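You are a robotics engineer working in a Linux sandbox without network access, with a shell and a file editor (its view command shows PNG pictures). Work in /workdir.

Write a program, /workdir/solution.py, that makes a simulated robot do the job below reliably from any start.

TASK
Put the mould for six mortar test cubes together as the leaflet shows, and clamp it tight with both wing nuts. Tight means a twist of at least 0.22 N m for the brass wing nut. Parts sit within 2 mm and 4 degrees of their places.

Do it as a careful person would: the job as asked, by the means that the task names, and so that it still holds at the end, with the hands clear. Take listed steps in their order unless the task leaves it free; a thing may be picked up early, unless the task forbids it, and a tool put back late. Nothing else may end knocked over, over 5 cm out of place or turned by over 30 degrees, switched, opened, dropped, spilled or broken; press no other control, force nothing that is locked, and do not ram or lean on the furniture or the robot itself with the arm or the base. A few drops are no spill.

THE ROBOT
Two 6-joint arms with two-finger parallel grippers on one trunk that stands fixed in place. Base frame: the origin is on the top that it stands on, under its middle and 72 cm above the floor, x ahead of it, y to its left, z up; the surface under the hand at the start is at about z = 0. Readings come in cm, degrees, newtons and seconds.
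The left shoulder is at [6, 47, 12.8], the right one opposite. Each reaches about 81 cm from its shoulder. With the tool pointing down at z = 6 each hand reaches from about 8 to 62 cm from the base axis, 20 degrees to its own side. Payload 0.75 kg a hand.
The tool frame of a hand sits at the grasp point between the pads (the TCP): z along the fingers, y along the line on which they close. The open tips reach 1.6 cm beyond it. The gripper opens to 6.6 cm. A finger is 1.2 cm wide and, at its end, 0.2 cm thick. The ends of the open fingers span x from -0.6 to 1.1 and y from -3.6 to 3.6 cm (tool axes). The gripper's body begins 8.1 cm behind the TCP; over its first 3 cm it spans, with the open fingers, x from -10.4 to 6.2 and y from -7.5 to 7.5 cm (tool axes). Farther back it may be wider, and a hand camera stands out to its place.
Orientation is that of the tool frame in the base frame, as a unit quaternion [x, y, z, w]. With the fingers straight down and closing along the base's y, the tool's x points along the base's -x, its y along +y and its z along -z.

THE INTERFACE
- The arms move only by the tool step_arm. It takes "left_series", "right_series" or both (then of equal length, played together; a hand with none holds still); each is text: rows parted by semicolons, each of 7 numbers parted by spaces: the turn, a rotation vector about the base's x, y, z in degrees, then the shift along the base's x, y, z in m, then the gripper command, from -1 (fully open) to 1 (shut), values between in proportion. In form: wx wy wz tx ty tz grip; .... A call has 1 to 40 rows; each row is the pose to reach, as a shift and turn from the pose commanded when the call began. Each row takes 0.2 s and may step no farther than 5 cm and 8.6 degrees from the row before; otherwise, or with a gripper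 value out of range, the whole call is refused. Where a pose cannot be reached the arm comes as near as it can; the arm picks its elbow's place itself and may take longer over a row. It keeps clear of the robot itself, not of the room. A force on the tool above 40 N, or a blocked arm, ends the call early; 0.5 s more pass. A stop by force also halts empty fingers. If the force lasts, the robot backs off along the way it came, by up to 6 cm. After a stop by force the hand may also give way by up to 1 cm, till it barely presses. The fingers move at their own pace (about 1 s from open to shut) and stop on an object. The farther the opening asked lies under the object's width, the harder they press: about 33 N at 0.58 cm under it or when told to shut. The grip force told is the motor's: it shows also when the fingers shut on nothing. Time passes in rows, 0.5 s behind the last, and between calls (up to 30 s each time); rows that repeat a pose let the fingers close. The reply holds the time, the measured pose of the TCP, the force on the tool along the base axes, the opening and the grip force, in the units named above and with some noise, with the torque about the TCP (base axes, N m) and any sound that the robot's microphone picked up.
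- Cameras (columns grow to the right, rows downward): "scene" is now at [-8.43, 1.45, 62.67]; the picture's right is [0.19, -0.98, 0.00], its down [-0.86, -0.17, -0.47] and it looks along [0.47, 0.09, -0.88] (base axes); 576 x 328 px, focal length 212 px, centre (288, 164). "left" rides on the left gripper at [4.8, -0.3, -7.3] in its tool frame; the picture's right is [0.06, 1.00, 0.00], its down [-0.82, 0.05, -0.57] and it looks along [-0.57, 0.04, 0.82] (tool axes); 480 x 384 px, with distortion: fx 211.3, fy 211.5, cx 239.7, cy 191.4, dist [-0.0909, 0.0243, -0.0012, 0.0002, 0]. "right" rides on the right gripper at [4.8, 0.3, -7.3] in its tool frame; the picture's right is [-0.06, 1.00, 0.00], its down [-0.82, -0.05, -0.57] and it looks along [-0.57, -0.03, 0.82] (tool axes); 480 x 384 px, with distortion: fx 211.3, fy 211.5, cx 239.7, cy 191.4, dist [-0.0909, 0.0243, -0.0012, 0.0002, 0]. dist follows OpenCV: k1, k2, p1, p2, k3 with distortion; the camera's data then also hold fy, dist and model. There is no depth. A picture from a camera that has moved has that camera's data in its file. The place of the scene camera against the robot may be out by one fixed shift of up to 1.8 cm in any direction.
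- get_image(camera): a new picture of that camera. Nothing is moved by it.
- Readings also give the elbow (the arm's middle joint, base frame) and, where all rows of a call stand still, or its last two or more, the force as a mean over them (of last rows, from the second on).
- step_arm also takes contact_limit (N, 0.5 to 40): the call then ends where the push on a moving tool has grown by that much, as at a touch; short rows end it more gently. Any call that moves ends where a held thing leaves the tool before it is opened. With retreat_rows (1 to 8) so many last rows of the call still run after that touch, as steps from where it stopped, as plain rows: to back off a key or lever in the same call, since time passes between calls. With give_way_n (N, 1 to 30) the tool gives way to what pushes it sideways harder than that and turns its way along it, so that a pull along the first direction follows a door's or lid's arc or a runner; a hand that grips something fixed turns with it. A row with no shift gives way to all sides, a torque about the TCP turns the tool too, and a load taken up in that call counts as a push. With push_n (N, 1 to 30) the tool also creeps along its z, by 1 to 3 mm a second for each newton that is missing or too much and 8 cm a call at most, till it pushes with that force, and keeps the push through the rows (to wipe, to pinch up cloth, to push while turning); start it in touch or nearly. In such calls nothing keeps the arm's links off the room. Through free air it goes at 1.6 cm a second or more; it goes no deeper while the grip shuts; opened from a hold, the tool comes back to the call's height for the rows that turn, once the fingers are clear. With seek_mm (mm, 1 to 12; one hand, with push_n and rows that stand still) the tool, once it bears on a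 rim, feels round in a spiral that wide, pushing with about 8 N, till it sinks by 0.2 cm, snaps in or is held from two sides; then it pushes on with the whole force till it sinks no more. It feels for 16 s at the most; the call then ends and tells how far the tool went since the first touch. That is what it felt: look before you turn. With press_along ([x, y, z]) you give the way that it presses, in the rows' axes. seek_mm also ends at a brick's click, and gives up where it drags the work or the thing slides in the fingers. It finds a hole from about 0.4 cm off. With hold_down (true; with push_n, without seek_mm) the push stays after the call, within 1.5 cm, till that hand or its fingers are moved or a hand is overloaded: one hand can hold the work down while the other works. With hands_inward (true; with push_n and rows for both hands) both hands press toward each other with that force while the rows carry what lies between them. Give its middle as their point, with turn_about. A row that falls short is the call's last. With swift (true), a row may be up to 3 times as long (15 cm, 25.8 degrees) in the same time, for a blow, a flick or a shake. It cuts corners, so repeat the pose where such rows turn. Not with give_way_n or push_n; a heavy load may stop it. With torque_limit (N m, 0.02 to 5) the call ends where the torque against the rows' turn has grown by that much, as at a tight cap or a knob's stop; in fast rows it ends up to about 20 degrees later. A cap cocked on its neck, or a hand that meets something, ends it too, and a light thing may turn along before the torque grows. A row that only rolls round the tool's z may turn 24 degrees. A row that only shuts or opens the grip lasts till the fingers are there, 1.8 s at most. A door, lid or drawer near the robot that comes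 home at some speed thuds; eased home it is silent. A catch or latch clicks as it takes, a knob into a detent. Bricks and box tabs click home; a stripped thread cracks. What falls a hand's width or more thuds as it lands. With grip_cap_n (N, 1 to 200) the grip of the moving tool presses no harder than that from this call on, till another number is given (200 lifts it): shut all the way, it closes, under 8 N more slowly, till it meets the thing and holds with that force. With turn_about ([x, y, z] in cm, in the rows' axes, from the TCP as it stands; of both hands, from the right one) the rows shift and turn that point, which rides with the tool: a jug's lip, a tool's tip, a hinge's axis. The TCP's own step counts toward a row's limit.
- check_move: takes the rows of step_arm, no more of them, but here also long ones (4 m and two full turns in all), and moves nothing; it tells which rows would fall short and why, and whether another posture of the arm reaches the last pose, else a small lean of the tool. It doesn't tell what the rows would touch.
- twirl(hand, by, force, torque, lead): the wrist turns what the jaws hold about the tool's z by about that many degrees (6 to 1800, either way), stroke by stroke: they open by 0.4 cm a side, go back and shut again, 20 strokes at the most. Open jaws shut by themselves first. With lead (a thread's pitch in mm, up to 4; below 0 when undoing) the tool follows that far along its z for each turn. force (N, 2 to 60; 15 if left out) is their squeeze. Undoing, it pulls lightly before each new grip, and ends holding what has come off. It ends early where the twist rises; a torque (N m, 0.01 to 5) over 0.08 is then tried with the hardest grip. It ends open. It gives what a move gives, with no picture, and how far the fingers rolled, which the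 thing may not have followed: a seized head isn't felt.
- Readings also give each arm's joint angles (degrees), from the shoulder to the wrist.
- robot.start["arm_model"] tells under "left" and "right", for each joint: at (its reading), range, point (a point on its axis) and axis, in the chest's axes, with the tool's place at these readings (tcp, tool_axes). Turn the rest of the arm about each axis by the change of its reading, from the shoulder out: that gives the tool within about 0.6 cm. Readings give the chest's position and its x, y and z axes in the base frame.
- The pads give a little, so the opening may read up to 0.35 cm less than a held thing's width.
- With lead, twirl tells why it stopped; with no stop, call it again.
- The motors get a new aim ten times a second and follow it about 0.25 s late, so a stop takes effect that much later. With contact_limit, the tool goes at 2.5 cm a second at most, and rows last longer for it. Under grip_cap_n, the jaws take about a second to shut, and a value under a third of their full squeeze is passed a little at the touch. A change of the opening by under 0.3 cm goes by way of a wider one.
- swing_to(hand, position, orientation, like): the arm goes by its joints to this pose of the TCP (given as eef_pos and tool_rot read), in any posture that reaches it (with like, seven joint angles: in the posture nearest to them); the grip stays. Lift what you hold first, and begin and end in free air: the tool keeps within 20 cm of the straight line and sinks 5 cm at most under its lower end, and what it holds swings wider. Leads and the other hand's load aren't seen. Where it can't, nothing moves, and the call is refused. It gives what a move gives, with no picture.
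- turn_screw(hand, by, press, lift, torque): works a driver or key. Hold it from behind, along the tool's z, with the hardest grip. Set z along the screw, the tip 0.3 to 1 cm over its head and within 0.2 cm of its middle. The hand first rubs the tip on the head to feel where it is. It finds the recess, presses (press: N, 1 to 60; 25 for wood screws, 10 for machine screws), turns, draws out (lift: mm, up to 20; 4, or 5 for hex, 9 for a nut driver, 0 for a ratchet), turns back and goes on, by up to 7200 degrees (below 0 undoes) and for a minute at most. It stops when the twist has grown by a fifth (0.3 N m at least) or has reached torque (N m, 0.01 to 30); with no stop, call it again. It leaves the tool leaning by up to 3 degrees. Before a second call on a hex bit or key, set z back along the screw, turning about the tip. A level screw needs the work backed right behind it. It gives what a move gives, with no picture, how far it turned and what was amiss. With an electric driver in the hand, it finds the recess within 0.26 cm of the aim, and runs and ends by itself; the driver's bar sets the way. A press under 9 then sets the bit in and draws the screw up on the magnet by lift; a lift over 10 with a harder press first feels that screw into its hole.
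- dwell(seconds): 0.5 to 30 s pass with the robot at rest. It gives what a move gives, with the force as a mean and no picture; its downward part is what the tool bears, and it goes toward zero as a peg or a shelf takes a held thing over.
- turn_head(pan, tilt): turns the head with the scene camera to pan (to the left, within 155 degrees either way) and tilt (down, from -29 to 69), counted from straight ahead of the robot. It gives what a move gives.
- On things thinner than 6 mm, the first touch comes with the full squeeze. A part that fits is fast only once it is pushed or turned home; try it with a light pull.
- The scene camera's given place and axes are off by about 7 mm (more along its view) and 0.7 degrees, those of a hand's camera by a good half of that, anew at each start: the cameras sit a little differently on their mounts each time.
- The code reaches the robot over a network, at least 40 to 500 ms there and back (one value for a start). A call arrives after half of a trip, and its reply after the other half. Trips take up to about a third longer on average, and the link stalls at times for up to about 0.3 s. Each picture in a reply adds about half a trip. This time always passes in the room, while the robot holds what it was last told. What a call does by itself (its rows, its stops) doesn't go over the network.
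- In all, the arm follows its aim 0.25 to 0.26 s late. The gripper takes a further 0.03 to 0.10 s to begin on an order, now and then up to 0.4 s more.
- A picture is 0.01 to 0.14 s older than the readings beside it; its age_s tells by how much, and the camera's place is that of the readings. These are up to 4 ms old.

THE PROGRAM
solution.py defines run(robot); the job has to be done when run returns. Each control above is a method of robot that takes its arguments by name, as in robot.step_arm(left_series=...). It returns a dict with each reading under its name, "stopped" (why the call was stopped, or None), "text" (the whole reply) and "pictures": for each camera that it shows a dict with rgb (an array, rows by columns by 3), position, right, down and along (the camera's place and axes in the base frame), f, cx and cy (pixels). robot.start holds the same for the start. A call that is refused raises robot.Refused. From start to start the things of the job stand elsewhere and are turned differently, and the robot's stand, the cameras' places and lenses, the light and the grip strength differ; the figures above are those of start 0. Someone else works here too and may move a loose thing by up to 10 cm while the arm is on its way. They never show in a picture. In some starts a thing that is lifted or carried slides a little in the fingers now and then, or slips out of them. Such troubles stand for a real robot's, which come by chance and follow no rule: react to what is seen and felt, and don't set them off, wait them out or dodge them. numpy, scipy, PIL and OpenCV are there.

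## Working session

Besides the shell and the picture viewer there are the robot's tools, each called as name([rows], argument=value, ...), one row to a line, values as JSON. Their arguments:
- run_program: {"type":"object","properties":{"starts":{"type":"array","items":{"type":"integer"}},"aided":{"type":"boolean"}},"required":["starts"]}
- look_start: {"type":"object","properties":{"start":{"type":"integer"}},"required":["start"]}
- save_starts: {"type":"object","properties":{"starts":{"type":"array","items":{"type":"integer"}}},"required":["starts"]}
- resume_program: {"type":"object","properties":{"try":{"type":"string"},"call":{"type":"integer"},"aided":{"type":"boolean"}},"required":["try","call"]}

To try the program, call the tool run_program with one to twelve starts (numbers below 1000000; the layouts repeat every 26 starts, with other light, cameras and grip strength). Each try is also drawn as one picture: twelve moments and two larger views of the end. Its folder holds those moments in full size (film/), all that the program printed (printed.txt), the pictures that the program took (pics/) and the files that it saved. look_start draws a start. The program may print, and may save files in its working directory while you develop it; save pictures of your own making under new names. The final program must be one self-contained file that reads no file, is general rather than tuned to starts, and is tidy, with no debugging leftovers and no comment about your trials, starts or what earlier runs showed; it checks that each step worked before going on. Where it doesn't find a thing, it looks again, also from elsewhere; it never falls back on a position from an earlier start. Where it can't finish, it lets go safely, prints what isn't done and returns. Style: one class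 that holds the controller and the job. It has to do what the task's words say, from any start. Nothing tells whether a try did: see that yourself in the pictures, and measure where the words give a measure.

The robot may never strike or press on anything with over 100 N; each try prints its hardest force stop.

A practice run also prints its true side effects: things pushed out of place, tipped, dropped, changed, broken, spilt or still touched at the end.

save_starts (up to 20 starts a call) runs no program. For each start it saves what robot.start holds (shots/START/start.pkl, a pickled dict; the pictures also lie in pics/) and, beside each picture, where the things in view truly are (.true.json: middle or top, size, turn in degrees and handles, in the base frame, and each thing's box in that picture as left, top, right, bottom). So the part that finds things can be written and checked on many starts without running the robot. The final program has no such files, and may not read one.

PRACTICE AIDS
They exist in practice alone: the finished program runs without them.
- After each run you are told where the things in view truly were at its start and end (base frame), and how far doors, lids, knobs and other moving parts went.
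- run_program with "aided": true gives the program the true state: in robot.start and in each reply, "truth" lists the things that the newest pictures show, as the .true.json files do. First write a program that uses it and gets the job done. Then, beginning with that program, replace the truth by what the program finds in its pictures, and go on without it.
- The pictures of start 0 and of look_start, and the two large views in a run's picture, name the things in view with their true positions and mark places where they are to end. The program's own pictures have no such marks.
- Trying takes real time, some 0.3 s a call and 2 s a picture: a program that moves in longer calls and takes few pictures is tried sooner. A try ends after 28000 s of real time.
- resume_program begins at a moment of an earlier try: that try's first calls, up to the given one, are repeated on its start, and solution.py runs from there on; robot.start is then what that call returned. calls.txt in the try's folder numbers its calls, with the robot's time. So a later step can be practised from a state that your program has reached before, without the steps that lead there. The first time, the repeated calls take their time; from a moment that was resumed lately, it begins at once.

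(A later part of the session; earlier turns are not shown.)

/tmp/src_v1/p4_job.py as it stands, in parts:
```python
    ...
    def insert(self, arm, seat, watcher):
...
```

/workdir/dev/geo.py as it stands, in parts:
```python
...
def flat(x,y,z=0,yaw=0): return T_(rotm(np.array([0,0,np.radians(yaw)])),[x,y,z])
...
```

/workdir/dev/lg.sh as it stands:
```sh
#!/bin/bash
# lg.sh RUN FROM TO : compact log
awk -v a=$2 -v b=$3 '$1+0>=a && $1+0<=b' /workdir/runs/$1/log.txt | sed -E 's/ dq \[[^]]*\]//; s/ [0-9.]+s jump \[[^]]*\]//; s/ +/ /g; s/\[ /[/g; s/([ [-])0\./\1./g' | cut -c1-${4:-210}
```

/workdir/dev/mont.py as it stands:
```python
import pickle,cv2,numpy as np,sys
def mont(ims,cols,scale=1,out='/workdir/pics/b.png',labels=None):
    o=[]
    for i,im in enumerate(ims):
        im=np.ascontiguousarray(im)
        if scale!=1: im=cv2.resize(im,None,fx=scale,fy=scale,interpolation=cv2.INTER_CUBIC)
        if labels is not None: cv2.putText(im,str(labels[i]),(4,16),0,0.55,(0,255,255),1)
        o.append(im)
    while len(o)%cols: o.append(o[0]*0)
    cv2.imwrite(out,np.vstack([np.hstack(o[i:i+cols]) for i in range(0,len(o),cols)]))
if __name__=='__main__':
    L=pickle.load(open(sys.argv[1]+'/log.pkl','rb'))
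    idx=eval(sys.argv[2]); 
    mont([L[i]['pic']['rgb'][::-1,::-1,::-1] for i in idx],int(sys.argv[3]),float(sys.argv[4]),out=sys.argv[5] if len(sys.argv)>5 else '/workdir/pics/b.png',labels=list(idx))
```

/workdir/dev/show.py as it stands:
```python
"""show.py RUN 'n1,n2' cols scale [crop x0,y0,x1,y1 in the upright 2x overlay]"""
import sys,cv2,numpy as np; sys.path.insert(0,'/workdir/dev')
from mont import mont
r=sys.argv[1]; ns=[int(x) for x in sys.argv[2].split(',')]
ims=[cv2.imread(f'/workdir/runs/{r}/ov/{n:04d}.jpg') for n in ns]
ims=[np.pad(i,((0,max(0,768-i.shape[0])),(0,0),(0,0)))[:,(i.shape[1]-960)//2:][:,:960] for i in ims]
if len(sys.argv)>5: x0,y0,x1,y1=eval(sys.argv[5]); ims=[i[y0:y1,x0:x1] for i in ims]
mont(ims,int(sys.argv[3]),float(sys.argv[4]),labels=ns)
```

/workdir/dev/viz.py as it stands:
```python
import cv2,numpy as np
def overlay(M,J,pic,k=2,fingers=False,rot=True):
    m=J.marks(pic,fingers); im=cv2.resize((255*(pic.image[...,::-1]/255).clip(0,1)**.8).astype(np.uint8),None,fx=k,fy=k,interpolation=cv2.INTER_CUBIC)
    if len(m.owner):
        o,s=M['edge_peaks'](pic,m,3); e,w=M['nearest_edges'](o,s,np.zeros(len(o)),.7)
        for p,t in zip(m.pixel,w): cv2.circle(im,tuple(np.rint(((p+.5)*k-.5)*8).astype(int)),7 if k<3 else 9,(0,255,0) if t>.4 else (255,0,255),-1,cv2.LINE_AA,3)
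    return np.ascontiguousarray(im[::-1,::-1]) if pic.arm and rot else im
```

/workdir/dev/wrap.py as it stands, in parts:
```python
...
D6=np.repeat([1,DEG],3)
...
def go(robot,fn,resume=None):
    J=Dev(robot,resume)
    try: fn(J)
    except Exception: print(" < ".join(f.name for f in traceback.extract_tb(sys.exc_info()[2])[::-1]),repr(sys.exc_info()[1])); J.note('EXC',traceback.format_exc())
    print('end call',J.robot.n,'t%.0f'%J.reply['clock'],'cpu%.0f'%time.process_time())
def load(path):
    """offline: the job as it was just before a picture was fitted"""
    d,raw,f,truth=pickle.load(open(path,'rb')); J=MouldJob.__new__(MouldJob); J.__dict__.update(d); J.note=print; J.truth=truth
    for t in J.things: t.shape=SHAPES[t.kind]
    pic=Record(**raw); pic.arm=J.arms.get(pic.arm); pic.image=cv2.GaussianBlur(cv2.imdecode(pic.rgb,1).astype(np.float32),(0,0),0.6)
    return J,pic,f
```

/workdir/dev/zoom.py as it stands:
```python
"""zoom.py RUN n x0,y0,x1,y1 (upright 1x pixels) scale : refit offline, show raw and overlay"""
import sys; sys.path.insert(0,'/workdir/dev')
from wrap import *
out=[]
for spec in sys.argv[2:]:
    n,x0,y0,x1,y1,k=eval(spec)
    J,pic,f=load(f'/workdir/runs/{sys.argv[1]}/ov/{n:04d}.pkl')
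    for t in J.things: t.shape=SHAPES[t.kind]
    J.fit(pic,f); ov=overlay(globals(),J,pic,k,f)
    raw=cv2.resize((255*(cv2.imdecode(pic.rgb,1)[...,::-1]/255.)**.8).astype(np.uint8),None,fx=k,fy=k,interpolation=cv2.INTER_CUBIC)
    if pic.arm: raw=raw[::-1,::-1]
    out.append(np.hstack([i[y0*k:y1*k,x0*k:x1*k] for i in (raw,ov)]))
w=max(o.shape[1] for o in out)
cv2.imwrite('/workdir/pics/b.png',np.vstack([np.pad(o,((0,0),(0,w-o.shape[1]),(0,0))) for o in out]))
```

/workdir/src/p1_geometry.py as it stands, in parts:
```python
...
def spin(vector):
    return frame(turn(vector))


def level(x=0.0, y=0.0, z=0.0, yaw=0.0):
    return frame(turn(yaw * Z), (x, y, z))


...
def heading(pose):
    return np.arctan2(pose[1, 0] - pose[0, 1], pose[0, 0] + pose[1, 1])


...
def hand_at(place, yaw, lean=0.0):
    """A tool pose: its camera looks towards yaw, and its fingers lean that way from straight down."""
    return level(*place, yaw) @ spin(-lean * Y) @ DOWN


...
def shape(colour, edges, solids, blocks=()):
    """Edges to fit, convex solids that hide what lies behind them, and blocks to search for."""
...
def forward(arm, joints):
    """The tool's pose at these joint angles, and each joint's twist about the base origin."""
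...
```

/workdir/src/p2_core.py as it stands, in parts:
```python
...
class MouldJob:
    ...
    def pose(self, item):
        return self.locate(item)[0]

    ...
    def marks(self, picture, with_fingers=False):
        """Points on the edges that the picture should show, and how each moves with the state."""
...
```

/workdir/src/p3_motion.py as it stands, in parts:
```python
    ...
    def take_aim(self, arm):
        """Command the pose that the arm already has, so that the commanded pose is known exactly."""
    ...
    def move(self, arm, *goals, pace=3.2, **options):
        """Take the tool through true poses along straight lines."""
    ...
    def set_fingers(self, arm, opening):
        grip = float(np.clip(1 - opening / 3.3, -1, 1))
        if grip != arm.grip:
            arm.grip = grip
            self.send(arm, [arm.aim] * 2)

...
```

```bash
cd /workdir
for s in 1 17 9 10 12 13 15; do echo "== $s"; grep ' see ' runs/021_start$s/log.txt | tail -3 | sed -E 's/ +/ /g; s/([ [-])0\./\1./g' | cut -c1-250; done; python3 - <<'EOF'
import sys,cv2,numpy as np,glob; sys.path.insert(0,'/workdir/dev')
from mont import mont
ims=[];lab=[]
for s in (1,17,9,10,12,13,15):
    f=sorted(glob.glob(f'runs/021_start{s}/ov/*.jpg'))[-1]; ims.append(cv2.imread(f)); lab.append(f'{s}:{f[-8:-4]}')
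mont(ims[:6],3,0.6,labels=lab[:6])
EOF
```

```text
== 1
7 t15 see r .4s jump [ 1.24 -.67 .51 1.79 4.09 -6.09] pl0:1/162 pa3:2/36 pa4:4/32 pa5:5/28 pa7:2/47 pa8:1/32 pa9:7/22 ou12:7/67 nu15:1/27
 raise RuntimeError(f'the {arm.name} camera does not see the base')
RuntimeError: the right camera does not see the base
== 17
9 t20 see r .5s jump [ .32 -.06 .01 .13 .07 .30] pl0:1/244 pa3:5/14 pa4:3/12 ou11:1/21
 raise RuntimeError(f'the {arm.name} camera does not see the base')
RuntimeError: the right camera does not see the base
== 9
126 t223 see l .5s jump [ .04 -.04 .02 .00 .12 -.07] pl0:9/69 pa2:9/17 pa3:9/18 pa4:8/19 pa5:8/16 pa6:9/13 pa7:9/15 pa8:9/15 pa9:9/18 mi10:9/147 ou11:9/119 ou12:9/146 yo13:8/57 yo14:9/18
129 t228 see r .3s jump [ .03 .01 .02 -.02 .07 .14] pl0:7/83 pa2:6/34 pa3:8/32 pa4:8/32 pa5:8/29 pa6:8/42 pa9:7/16 mi10:6/82 ou11:7/119 ou12:8/68 yo14:8/129 nu15:4/12
131 t231 see r .5s jump [ .02 .01 .04 -.06 .07 .00] pl0:8/77 pa2:5/91 pa3:7/42 pa4:8/38 pa5:9/32 pa6:6/96 pa8:7/22 pa9:7/18 mi10:5/82 ou11:7/124 ou12:7/80 yo14:9/129
== 10
269 t452 see r .3s jump [ .07 -.02 .04 .06 -.02 .01] pl0:6/50 pa5:6/85 mi10:6/83 ou11:9/139 ou12:8/107 nu15:8/45 nu16:8/34
271 t457 see r .3s jump [ .06 -.10 -.01 -.02 .05 .03] pl0:8/70 pa2:6/27 pa6:6/34 pa7:8/32 pa8:8/32 pa9:8/28 mi10:7/52 ou11:8/122 ou12:8/58 yo14:7/105 nu15:7/17 nu16:8/16
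273 t460 see r .3s jump [-.02 -.00 -.00 .03 -.02 .05] pl0:8/74 pa2:8/21 pa6:5/90 pa7:8/42 pa8:8/38 pa9:9/30 mi10:6/50 ou11:8/130 ou12:9/54 yo14:6/105 nu15:7/16 nu16:8/17
== 12
333 t621 see r .3s jump [ .01 -.03 -.02 -.00 .02 -.01] pl0:9/66 pa2:6/34 pa3:9/15 pa4:9/12 pa6:6/35 pa7:9/16 pa8:8/102 pa9:8/104 mi10:7/53 ou11:8/112 ou12:9/106 nu15:8/16 nu16:9/27
336 t625 see r .5s jump [-.00 .01 .01 .02 -.01 .01] pl0:9/64 pa2:6/33 pa3:9/15 pa4:9/12 pa6:6/35 pa7:9/16 pa8:8/88 pa9:8/104 mi10:7/49 ou11:7/70 ou12:9/106 nu15:8/16 r-held [.02 .00 .07 .10 .04 .10]
339 t631 see r .3s jump [-.02 -.01 .03 -.01 -.00 .02] pa2:7/12 pa8:5/49 r-held [ .12 .04 .12 -.84 2.69 -.21]
== 13
125 t247 see l .6s jump [ .04 -.01 .01 .02 .06 -.03] pl0:9/70 pa2:9/18 pa3:9/21 pa4:8/24 pa5:7/17 pa7:9/13 pa8:9/14 pa9:9/20 mi10:9/140 ou11:9/114 ou12:9/145 yo13:8/26
128 t254 see r .5s jump [-.00 -.07 .03 -.05 -.23 .06] pl0:8/80 pa2:5/35 pa3:8/35 pa4:8/32 pa5:8/31 pa6:7/40 pa8:8/17 pa9:8/17 mi10:7/82 ou11:8/118 ou12:8/49 yo14:9/80 nu15:7/15 nu16:9/17
130 t257 see r .5s jump [-.00 -.04 -.02 -.02 .03 .02] pl0:8/72 pa2:5/95 pa3:8/111 pa4:8/39 pa5:9/32 pa6:7/99 pa8:8/23 pa9:8/19 mi10:6/83 ou11:8/122 ou12:8/43 yo14:9/68 nu15:6/16 nu16:9/17
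== 15
473 t788 see l .6s jump [-.01 -.03 -.01 .03 -.05 .07] pl0:8/50 pa3:9/33 pa4:8/14 pa5:9/35 pa7:8/65 pa8:8/98 pa9:7/51 mi10:8/168 ou11:7/83 ou12:9/34 yo14:8/120
477 t796 see l .4s jump [-.03 -.01 -.02 .08 .02 .01] pl0:8/30 ou11:7/16 ou12:8/14 yo14:8/50 nu15:5/62
480 t798 see l .3s jump [-.01 -.01 .00 .03 .00 .03] pl0:8/30 ou11:7/16 ou12:8/14 yo14:8/50 nu15:5/63
```

View /workdir/pics/b.png

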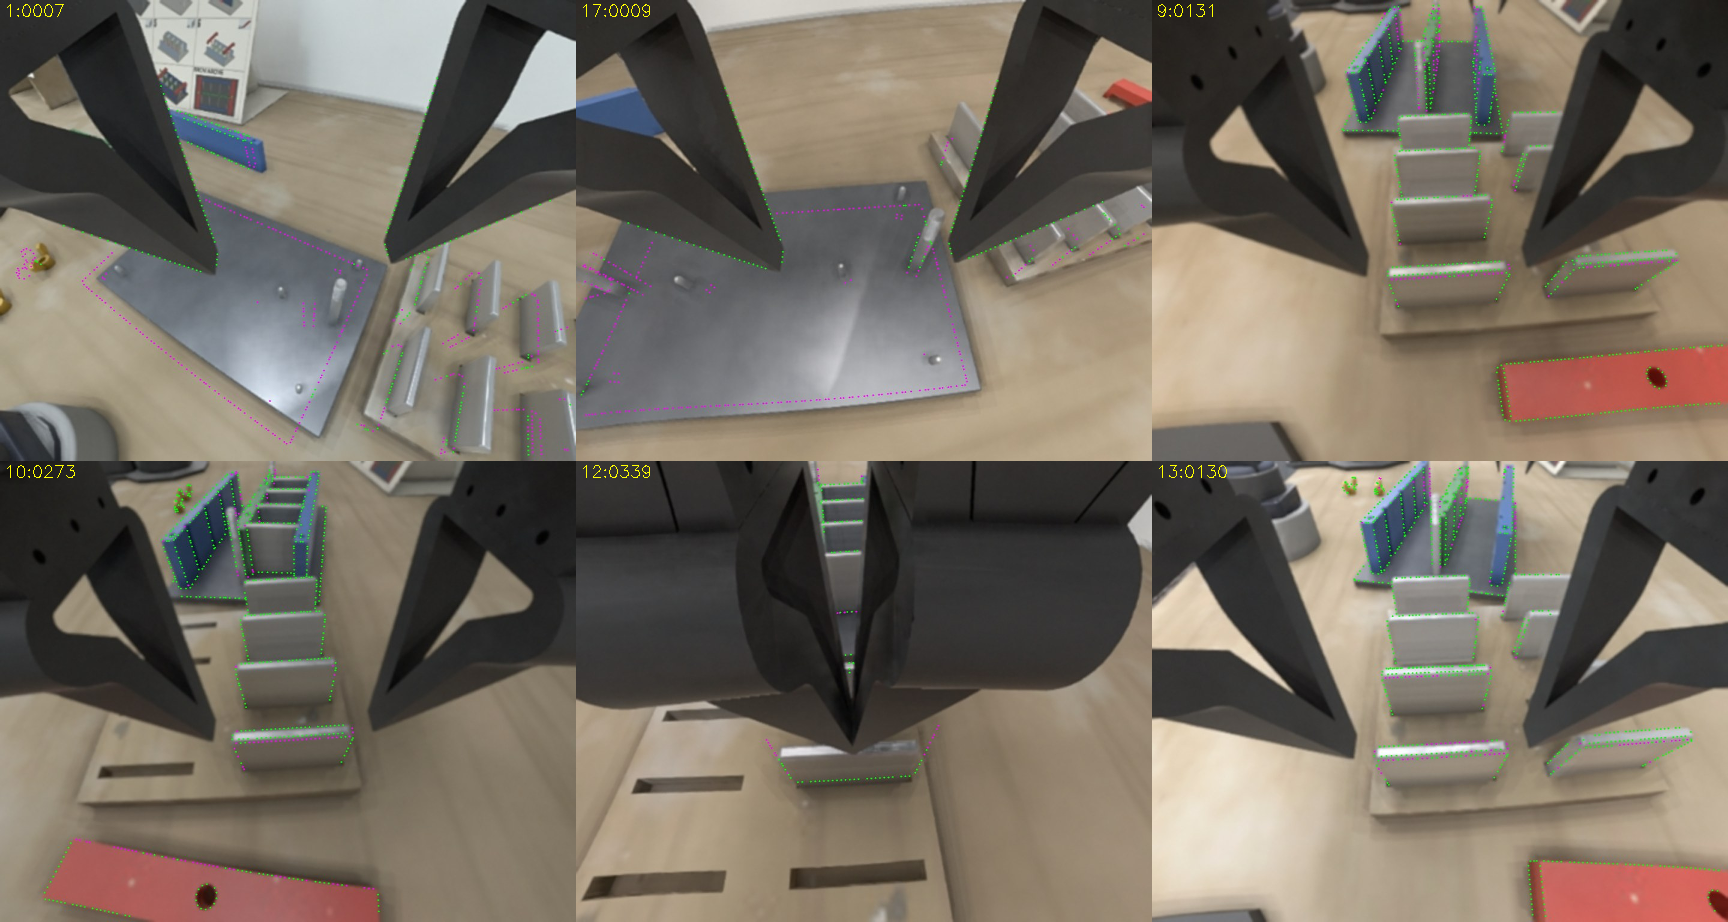

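```bash
cd /workdir; dev/lg.sh 021_start12 333 340 250 | grep -v ' see '; for s in 1 17; do grep ' see ' runs/021_start$s/log.txt | sed -E 's/ +/ /g; s/([ [-])0\./\1./g' | cut -c1-250;done; python3 - <<'EOF'
import sys; sys.path.insert(0,'/workdir/dev')
from wrap import *
for r,n in (('021_start1',7),('021_start17',7),('021_start17',9)):
    J,pic,f=load(f'runs/{r}/ov/{n:04d}.pkl')
    m=J.marks(pic,f); sp=np.sqrt(((m.rows@J.covariance)*m.rows).sum(1)); print(r,n,'spread',np.percentile(sp,[50,98]),J.pose(J.plate)[:3,3],heading(J.pose(J.plate))/DEG,J.state[J.right.offsets]/DEG,J.state[J.right.mount_error]/D6)
    print({o:(m.owner==o).sum() for o in set(m.owner.tolist())})
EOF
python3 dev/show.py 021_start17 7 1 0.7; cp pics/b.png pics/c.png;  python3 dev/zoom.py 021_start15 480,170,150,310,270,5
```

```text
334 t623 mv r 2 at [27.41 -22.98 5.31] err [.01 -.08 -.06 -.26 .21 .00] F [-.40 -.50 5.20] 
335 t625 grip partition 5.41 [-.10 -.01 -.05 .21 -.26 .00]
338 t631 mv r 7 at [27.43 -22.87 7.79] err [-.01 .07 .25 .12 -.11 -.07] F [6.20 6.30 .30] stopped in row 8 (right hand): the held thing left the tool; the commanded pose is now the measured one
339 t631 EXC Traceback (most recent call last):
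5 t8 see s .4s jump [ .49 -.02 -1.32 .07 .16 -.02] pl0:9/77 mi10:9/47 ou11:9/64 ou12:9/42 yo13:8/28 yo14:8/29 nu15:8/15 nu16:9/13
7 t15 see r .4s jump [ 1.24 -.67 .51 1.79 4.09 -6.09] pl0:1/162 pa3:2/36 pa4:4/32 pa5:5/28 pa7:2/47 pa8:1/32 pa9:7/22 ou12:7/67 nu15:1/27
 raise RuntimeError(f'the {arm.name} camera does not see the base')
RuntimeError: the right camera does not see the base
5 t7 see s .7s jump [ .14 -.01 -.31 .08 .06 -.01] pl0:9/72 mi10:8/46 ou11:9/45 ou12:9/36 yo13:8/30 yo14:8/34 nu16:9/18
7 t15 see r .7s jump [-1.52 -.65 2.36 -.30 -3.58 -1.47] pl0:6/158 pa3:4/27 pa4:5/23 pa5:2/30 pa7:4/35 pa8:2/30 pa9:3/27 mi10:4/19 ou12:2/80 nu15:5/23 nu16:2/32
9 t20 see r .5s jump [ .32 -.06 .01 .13 .07 .30] pl0:1/244 pa3:5/14 pa4:3/12 ou11:1/21
 raise RuntimeError(f'the {arm.name} camera does not see the base')
RuntimeError: the right camera does not see the base
021_start1 7 spread [20.80 34.57] [20.94 -2.92  0.00] 0.42090084037174974 [0.00 0.00 0.00 0.00 0.00 0.00] [0.00 0.00 0.00 0.00 0.00 0.00]
{0: np.int64(166), 3: np.int64(10), 4: np.int64(43), 5: np.int64(33), 7: np.int64(63), 8: np.int64(33), 9: np.int64(30), 12: np.int64(92), 15: np.int64(2), 16: np.int64(6), -1: np.int64(108)}
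021_start17 7 spread [20.64 36.85] [25.64  9.79  0.00] -8.966298834668484 [0.00 0.00 0.00 0.00 0.00 0.00] [0.00 0.00 0.00 0.00 0.00 0.00]
{0: np.int64(161), 3: np.int64(3), 4: np.int64(41), 5: np.int64(43), 7: np.int64(14), 8: np.int64(39), 9: np.int64(30), 10: np.int64(33), 12: np.int64(87), 16: np.int64(12), -1: np.int64(108)}
021_start17 9 spread [1.64 2.57] [26.07  9.41  0.00] -8.467323581224248 [ 1.96 -2.42 -1.48 -3.64  3.11  3.09] [ 0.06 -0.52 -0.04  0.14 -0.12 -0.12]
{0: np.int64(244), 2: np.int64(10), 3: np.int64(14), 4: np.int64(11), 5: np.int64(10), 9: np.int64(7), 11: np.int64(21), 13: np.int64(4), -1: np.int64(108)}
```

View /workdir/pics/c.png

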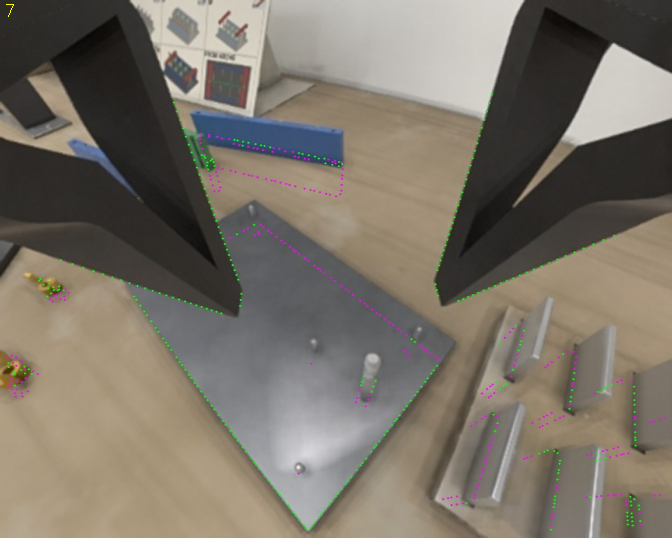

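View /workdir/pics/b.png

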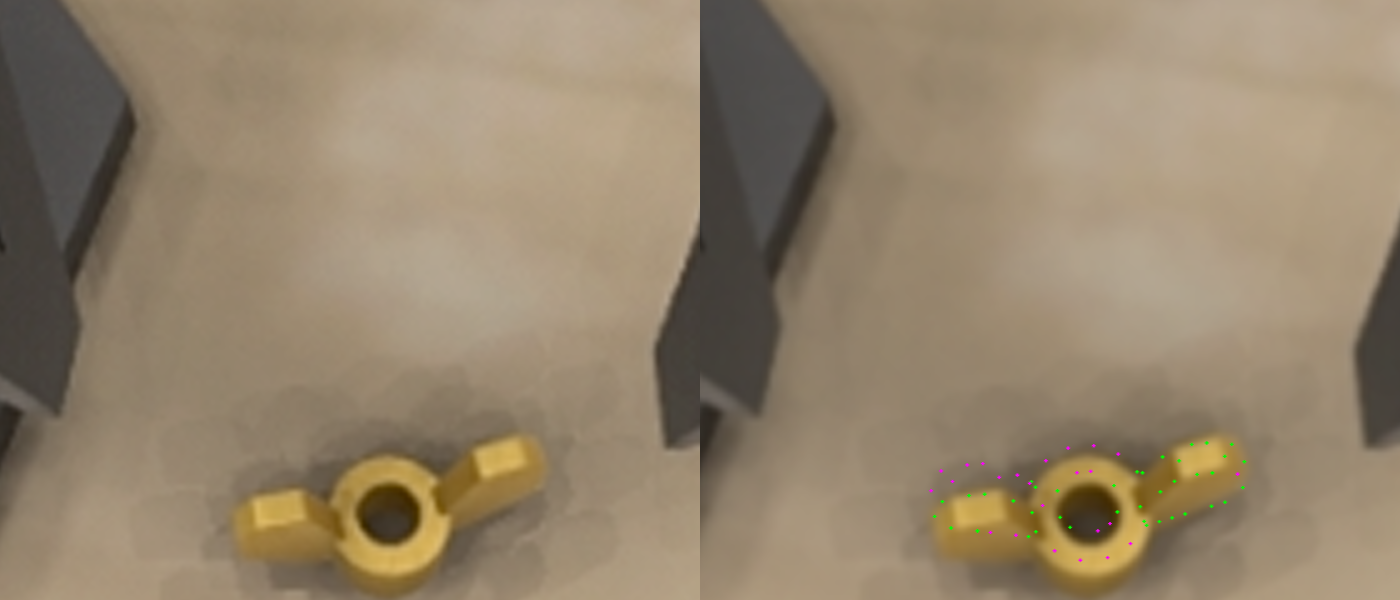

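```bash
cd /workdir
cat > solution.py <<'EOF'
import sys; sys.path.insert(0,'/workdir/dev')
from wrap import *
def job(J):
    for a in J.arms.values(): J.take_aim(a)
    def rows(arm,goal,n=24):
        o=forward(arm,arm.aim)[0]; g=gap(goal,o)
        return ';'.join(' '.join('%.5f'%v for v in np.r_[g[3:]/DEG*k/n,g[:3]/100*k/n,arm.grip]) for k in range(1,n+1))
    for name,lean,side,dx in (('fwd70',70,0,0),('side55',0,55,0),('side45',0,45,0),('side45dx',0,45,3)):
        for a in J.arms.values():
            J.set_fingers(a,2.0)
            if side: T=level(28+dx*(a.side>0),7*a.side,22)@spin(-a.side*side*DEG*X)@DOWN
            else: T=hand_at((28,7*a.side,22),-a.side*90*DEG+a.side*0*DEG,lean*DEG)
            J.move(a,hand_at((28,20*a.side,24),0,0)); 
            a.goal=T
        for a in J.arms.values(): J.move(a,a.goal)
        J.move(J.left,level(y=-6)@J.left.goal)
        r=J.robot.check_move(right_series=rows(J.right,level(y=12)@forward(J.right,J.right.aim)[0]))
        print(name,J.reply['left_eef_pos'],J.reply['right_eef_pos'],r['text'][:500])
        J.robot.get_image(camera='right')
        J.move(J.left,J.left.goal)
def run(robot): go(robot,job)
EOF
```

```text
(no output)
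```

run_program(starts=[2], aided=true)

```text
start 2: the program ran to its end; ended at 81 s after 36 calls; force stops 0; side effects: none; picture: runs/022_start2/film.png
truly, at the start (base frame, cm): mould base middle [31.6, -0.7, 4.1], turned -97.0 degrees; outer mould wall middle [27.0, 31.5, 2.5], turned -92.0 degrees; outer mould wall middle [42.4, 29.1, 2.5], turned -83.0 degrees; middle mould wall middle [33.1, 30.8, 2.5], turned -86.0 degrees; mould partition middle [24.2, -18.7, 2.9], turned -90.0 degrees; mould partition middle [24.2, -22.9, 2.9], turned -90.0 degrees; mould partition middle [24.2, -27.1, 2.9], turned -90.0 degrees; mould partition middle [24.2, -31.3, 2.9], turned -90.0 degrees; mould partition middle [32.8, -18.7, 2.9], turned -90.0 degrees; mould partition middle [32.8, -22.9, 2.9], turned -90.0 degrees; mould partition middle [32.8, -27.1, 2.9], turned -90.0 degrees; mould partition middle [32.8, -31.3, 2.9], turned -90.0 degrees; mould yoke middle [39.1, -37.5, 0.9], turned -89.0 degrees; mould yoke middle [35.5, -46.6, 0.9], turned -102.0 degrees; brass wing nut middle [13.6, 15.9, 1.2], turned -112.0 degrees; brass wing nut middle [19.0, 18.8, 1.2], turned -76.0 degrees
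truly, at the end (base frame, cm): mould base middle [31.6, -0.7, 4.1], turned -97.0 degrees; outer mould wall middle [27.0, 31.5, 2.5], turned -92.0 degrees; outer mould wall middle [42.4, 29.1, 2.5], turned -83.0 degrees; middle mould wall middle [33.1, 30.8, 2.5], turned -86.0 degrees; mould partition middle [24.2, -18.7, 2.9], turned -90.0 degrees; mould partition middle [24.2, -22.9, 2.9], turned -90.0 degrees; mould partition middle [24.2, -27.1, 2.9], turned -90.0 degrees; mould partition middle [24.2, -31.3, 2.9], turned -90.0 degrees; mould partition middle [32.8, -18.7, 2.9], turned -90.0 degrees; mould partition middle [32.8, -22.9, 2.9], turned -90.0 degrees; mould partition middle [32.8, -27.1, 2.9], turned -90.0 degrees; mould partition middle [32.8, -31.3, 2.9], turned -90.0 degrees; mould yoke middle [39.1, -37.5, 0.9], turned -89.0 degrees; mould yoke middle [35.5, -46.6, 0.9], turned -102.0 degrees; brass wing nut middle [13.6, 15.9, 1.2], turned -112.0 degrees; brass wing nut middle [19.0, 18.8, 1.2], turned -76.0 degrees
fwd70 [27.96, 0.94, 21.78] [28.01, -7.22, 21.6] every row is in reach
side55 [28.12, 1.16, 21.81] [27.91, -7.03, 21.94] every row is in reach
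side45 [27.97, 1.16, 21.8] [28.13, -6.84, 21.97] every row is in reach
side45dx [31.16, 1.06, 21.75] [28.01, -7.02, 22.02] every row is in reach
end call 36 t81 cpu2
```

```bash
cd /workdir; ls runs/022_start2/pics/*.png runs/022_start2/film | tr '\n' ' '; python3 - <<'EOF'
import sys,cv2,numpy as np,glob; sys.path.insert(0,'/workdir/dev')
from mont import mont
fs=sorted(glob.glob('runs/022_start2/pics/*right.png'))[-4:]
ims=[cv2.imread(f)[::-1,::-1] for f in fs[:3]]
ff=sorted(glob.glob('runs/022_start2/film/*.png'))
for i in (3,6,9):
    im=cv2.imread(ff[i]); h,w=im.shape[:2]; ims.append(cv2.resize(im[:int(h*.6),int(w*.3):int(w*.72)],(480,384),interpolation=cv2.INTER_CUBIC))
mont(ims,3,1.0)
EOF
```

```text
runs/022_start2/pics/000_left.png runs/022_start2/pics/000_right.png runs/022_start2/pics/000_scene.png runs/022_start2/pics/014_right.png runs/022_start2/pics/025_right.png runs/022_start2/pics/036_right.png runs/022_start2/pics/047_right.png  runs/022_start2/film: 00_0s.png 01_6s.png 02_15s.png 03_30s.png 04_36s.png 05_43s.png 06_50s.png 07_57s.png 08_62s.png 09_74s.png 10_79s.png 11_81s.png 
```

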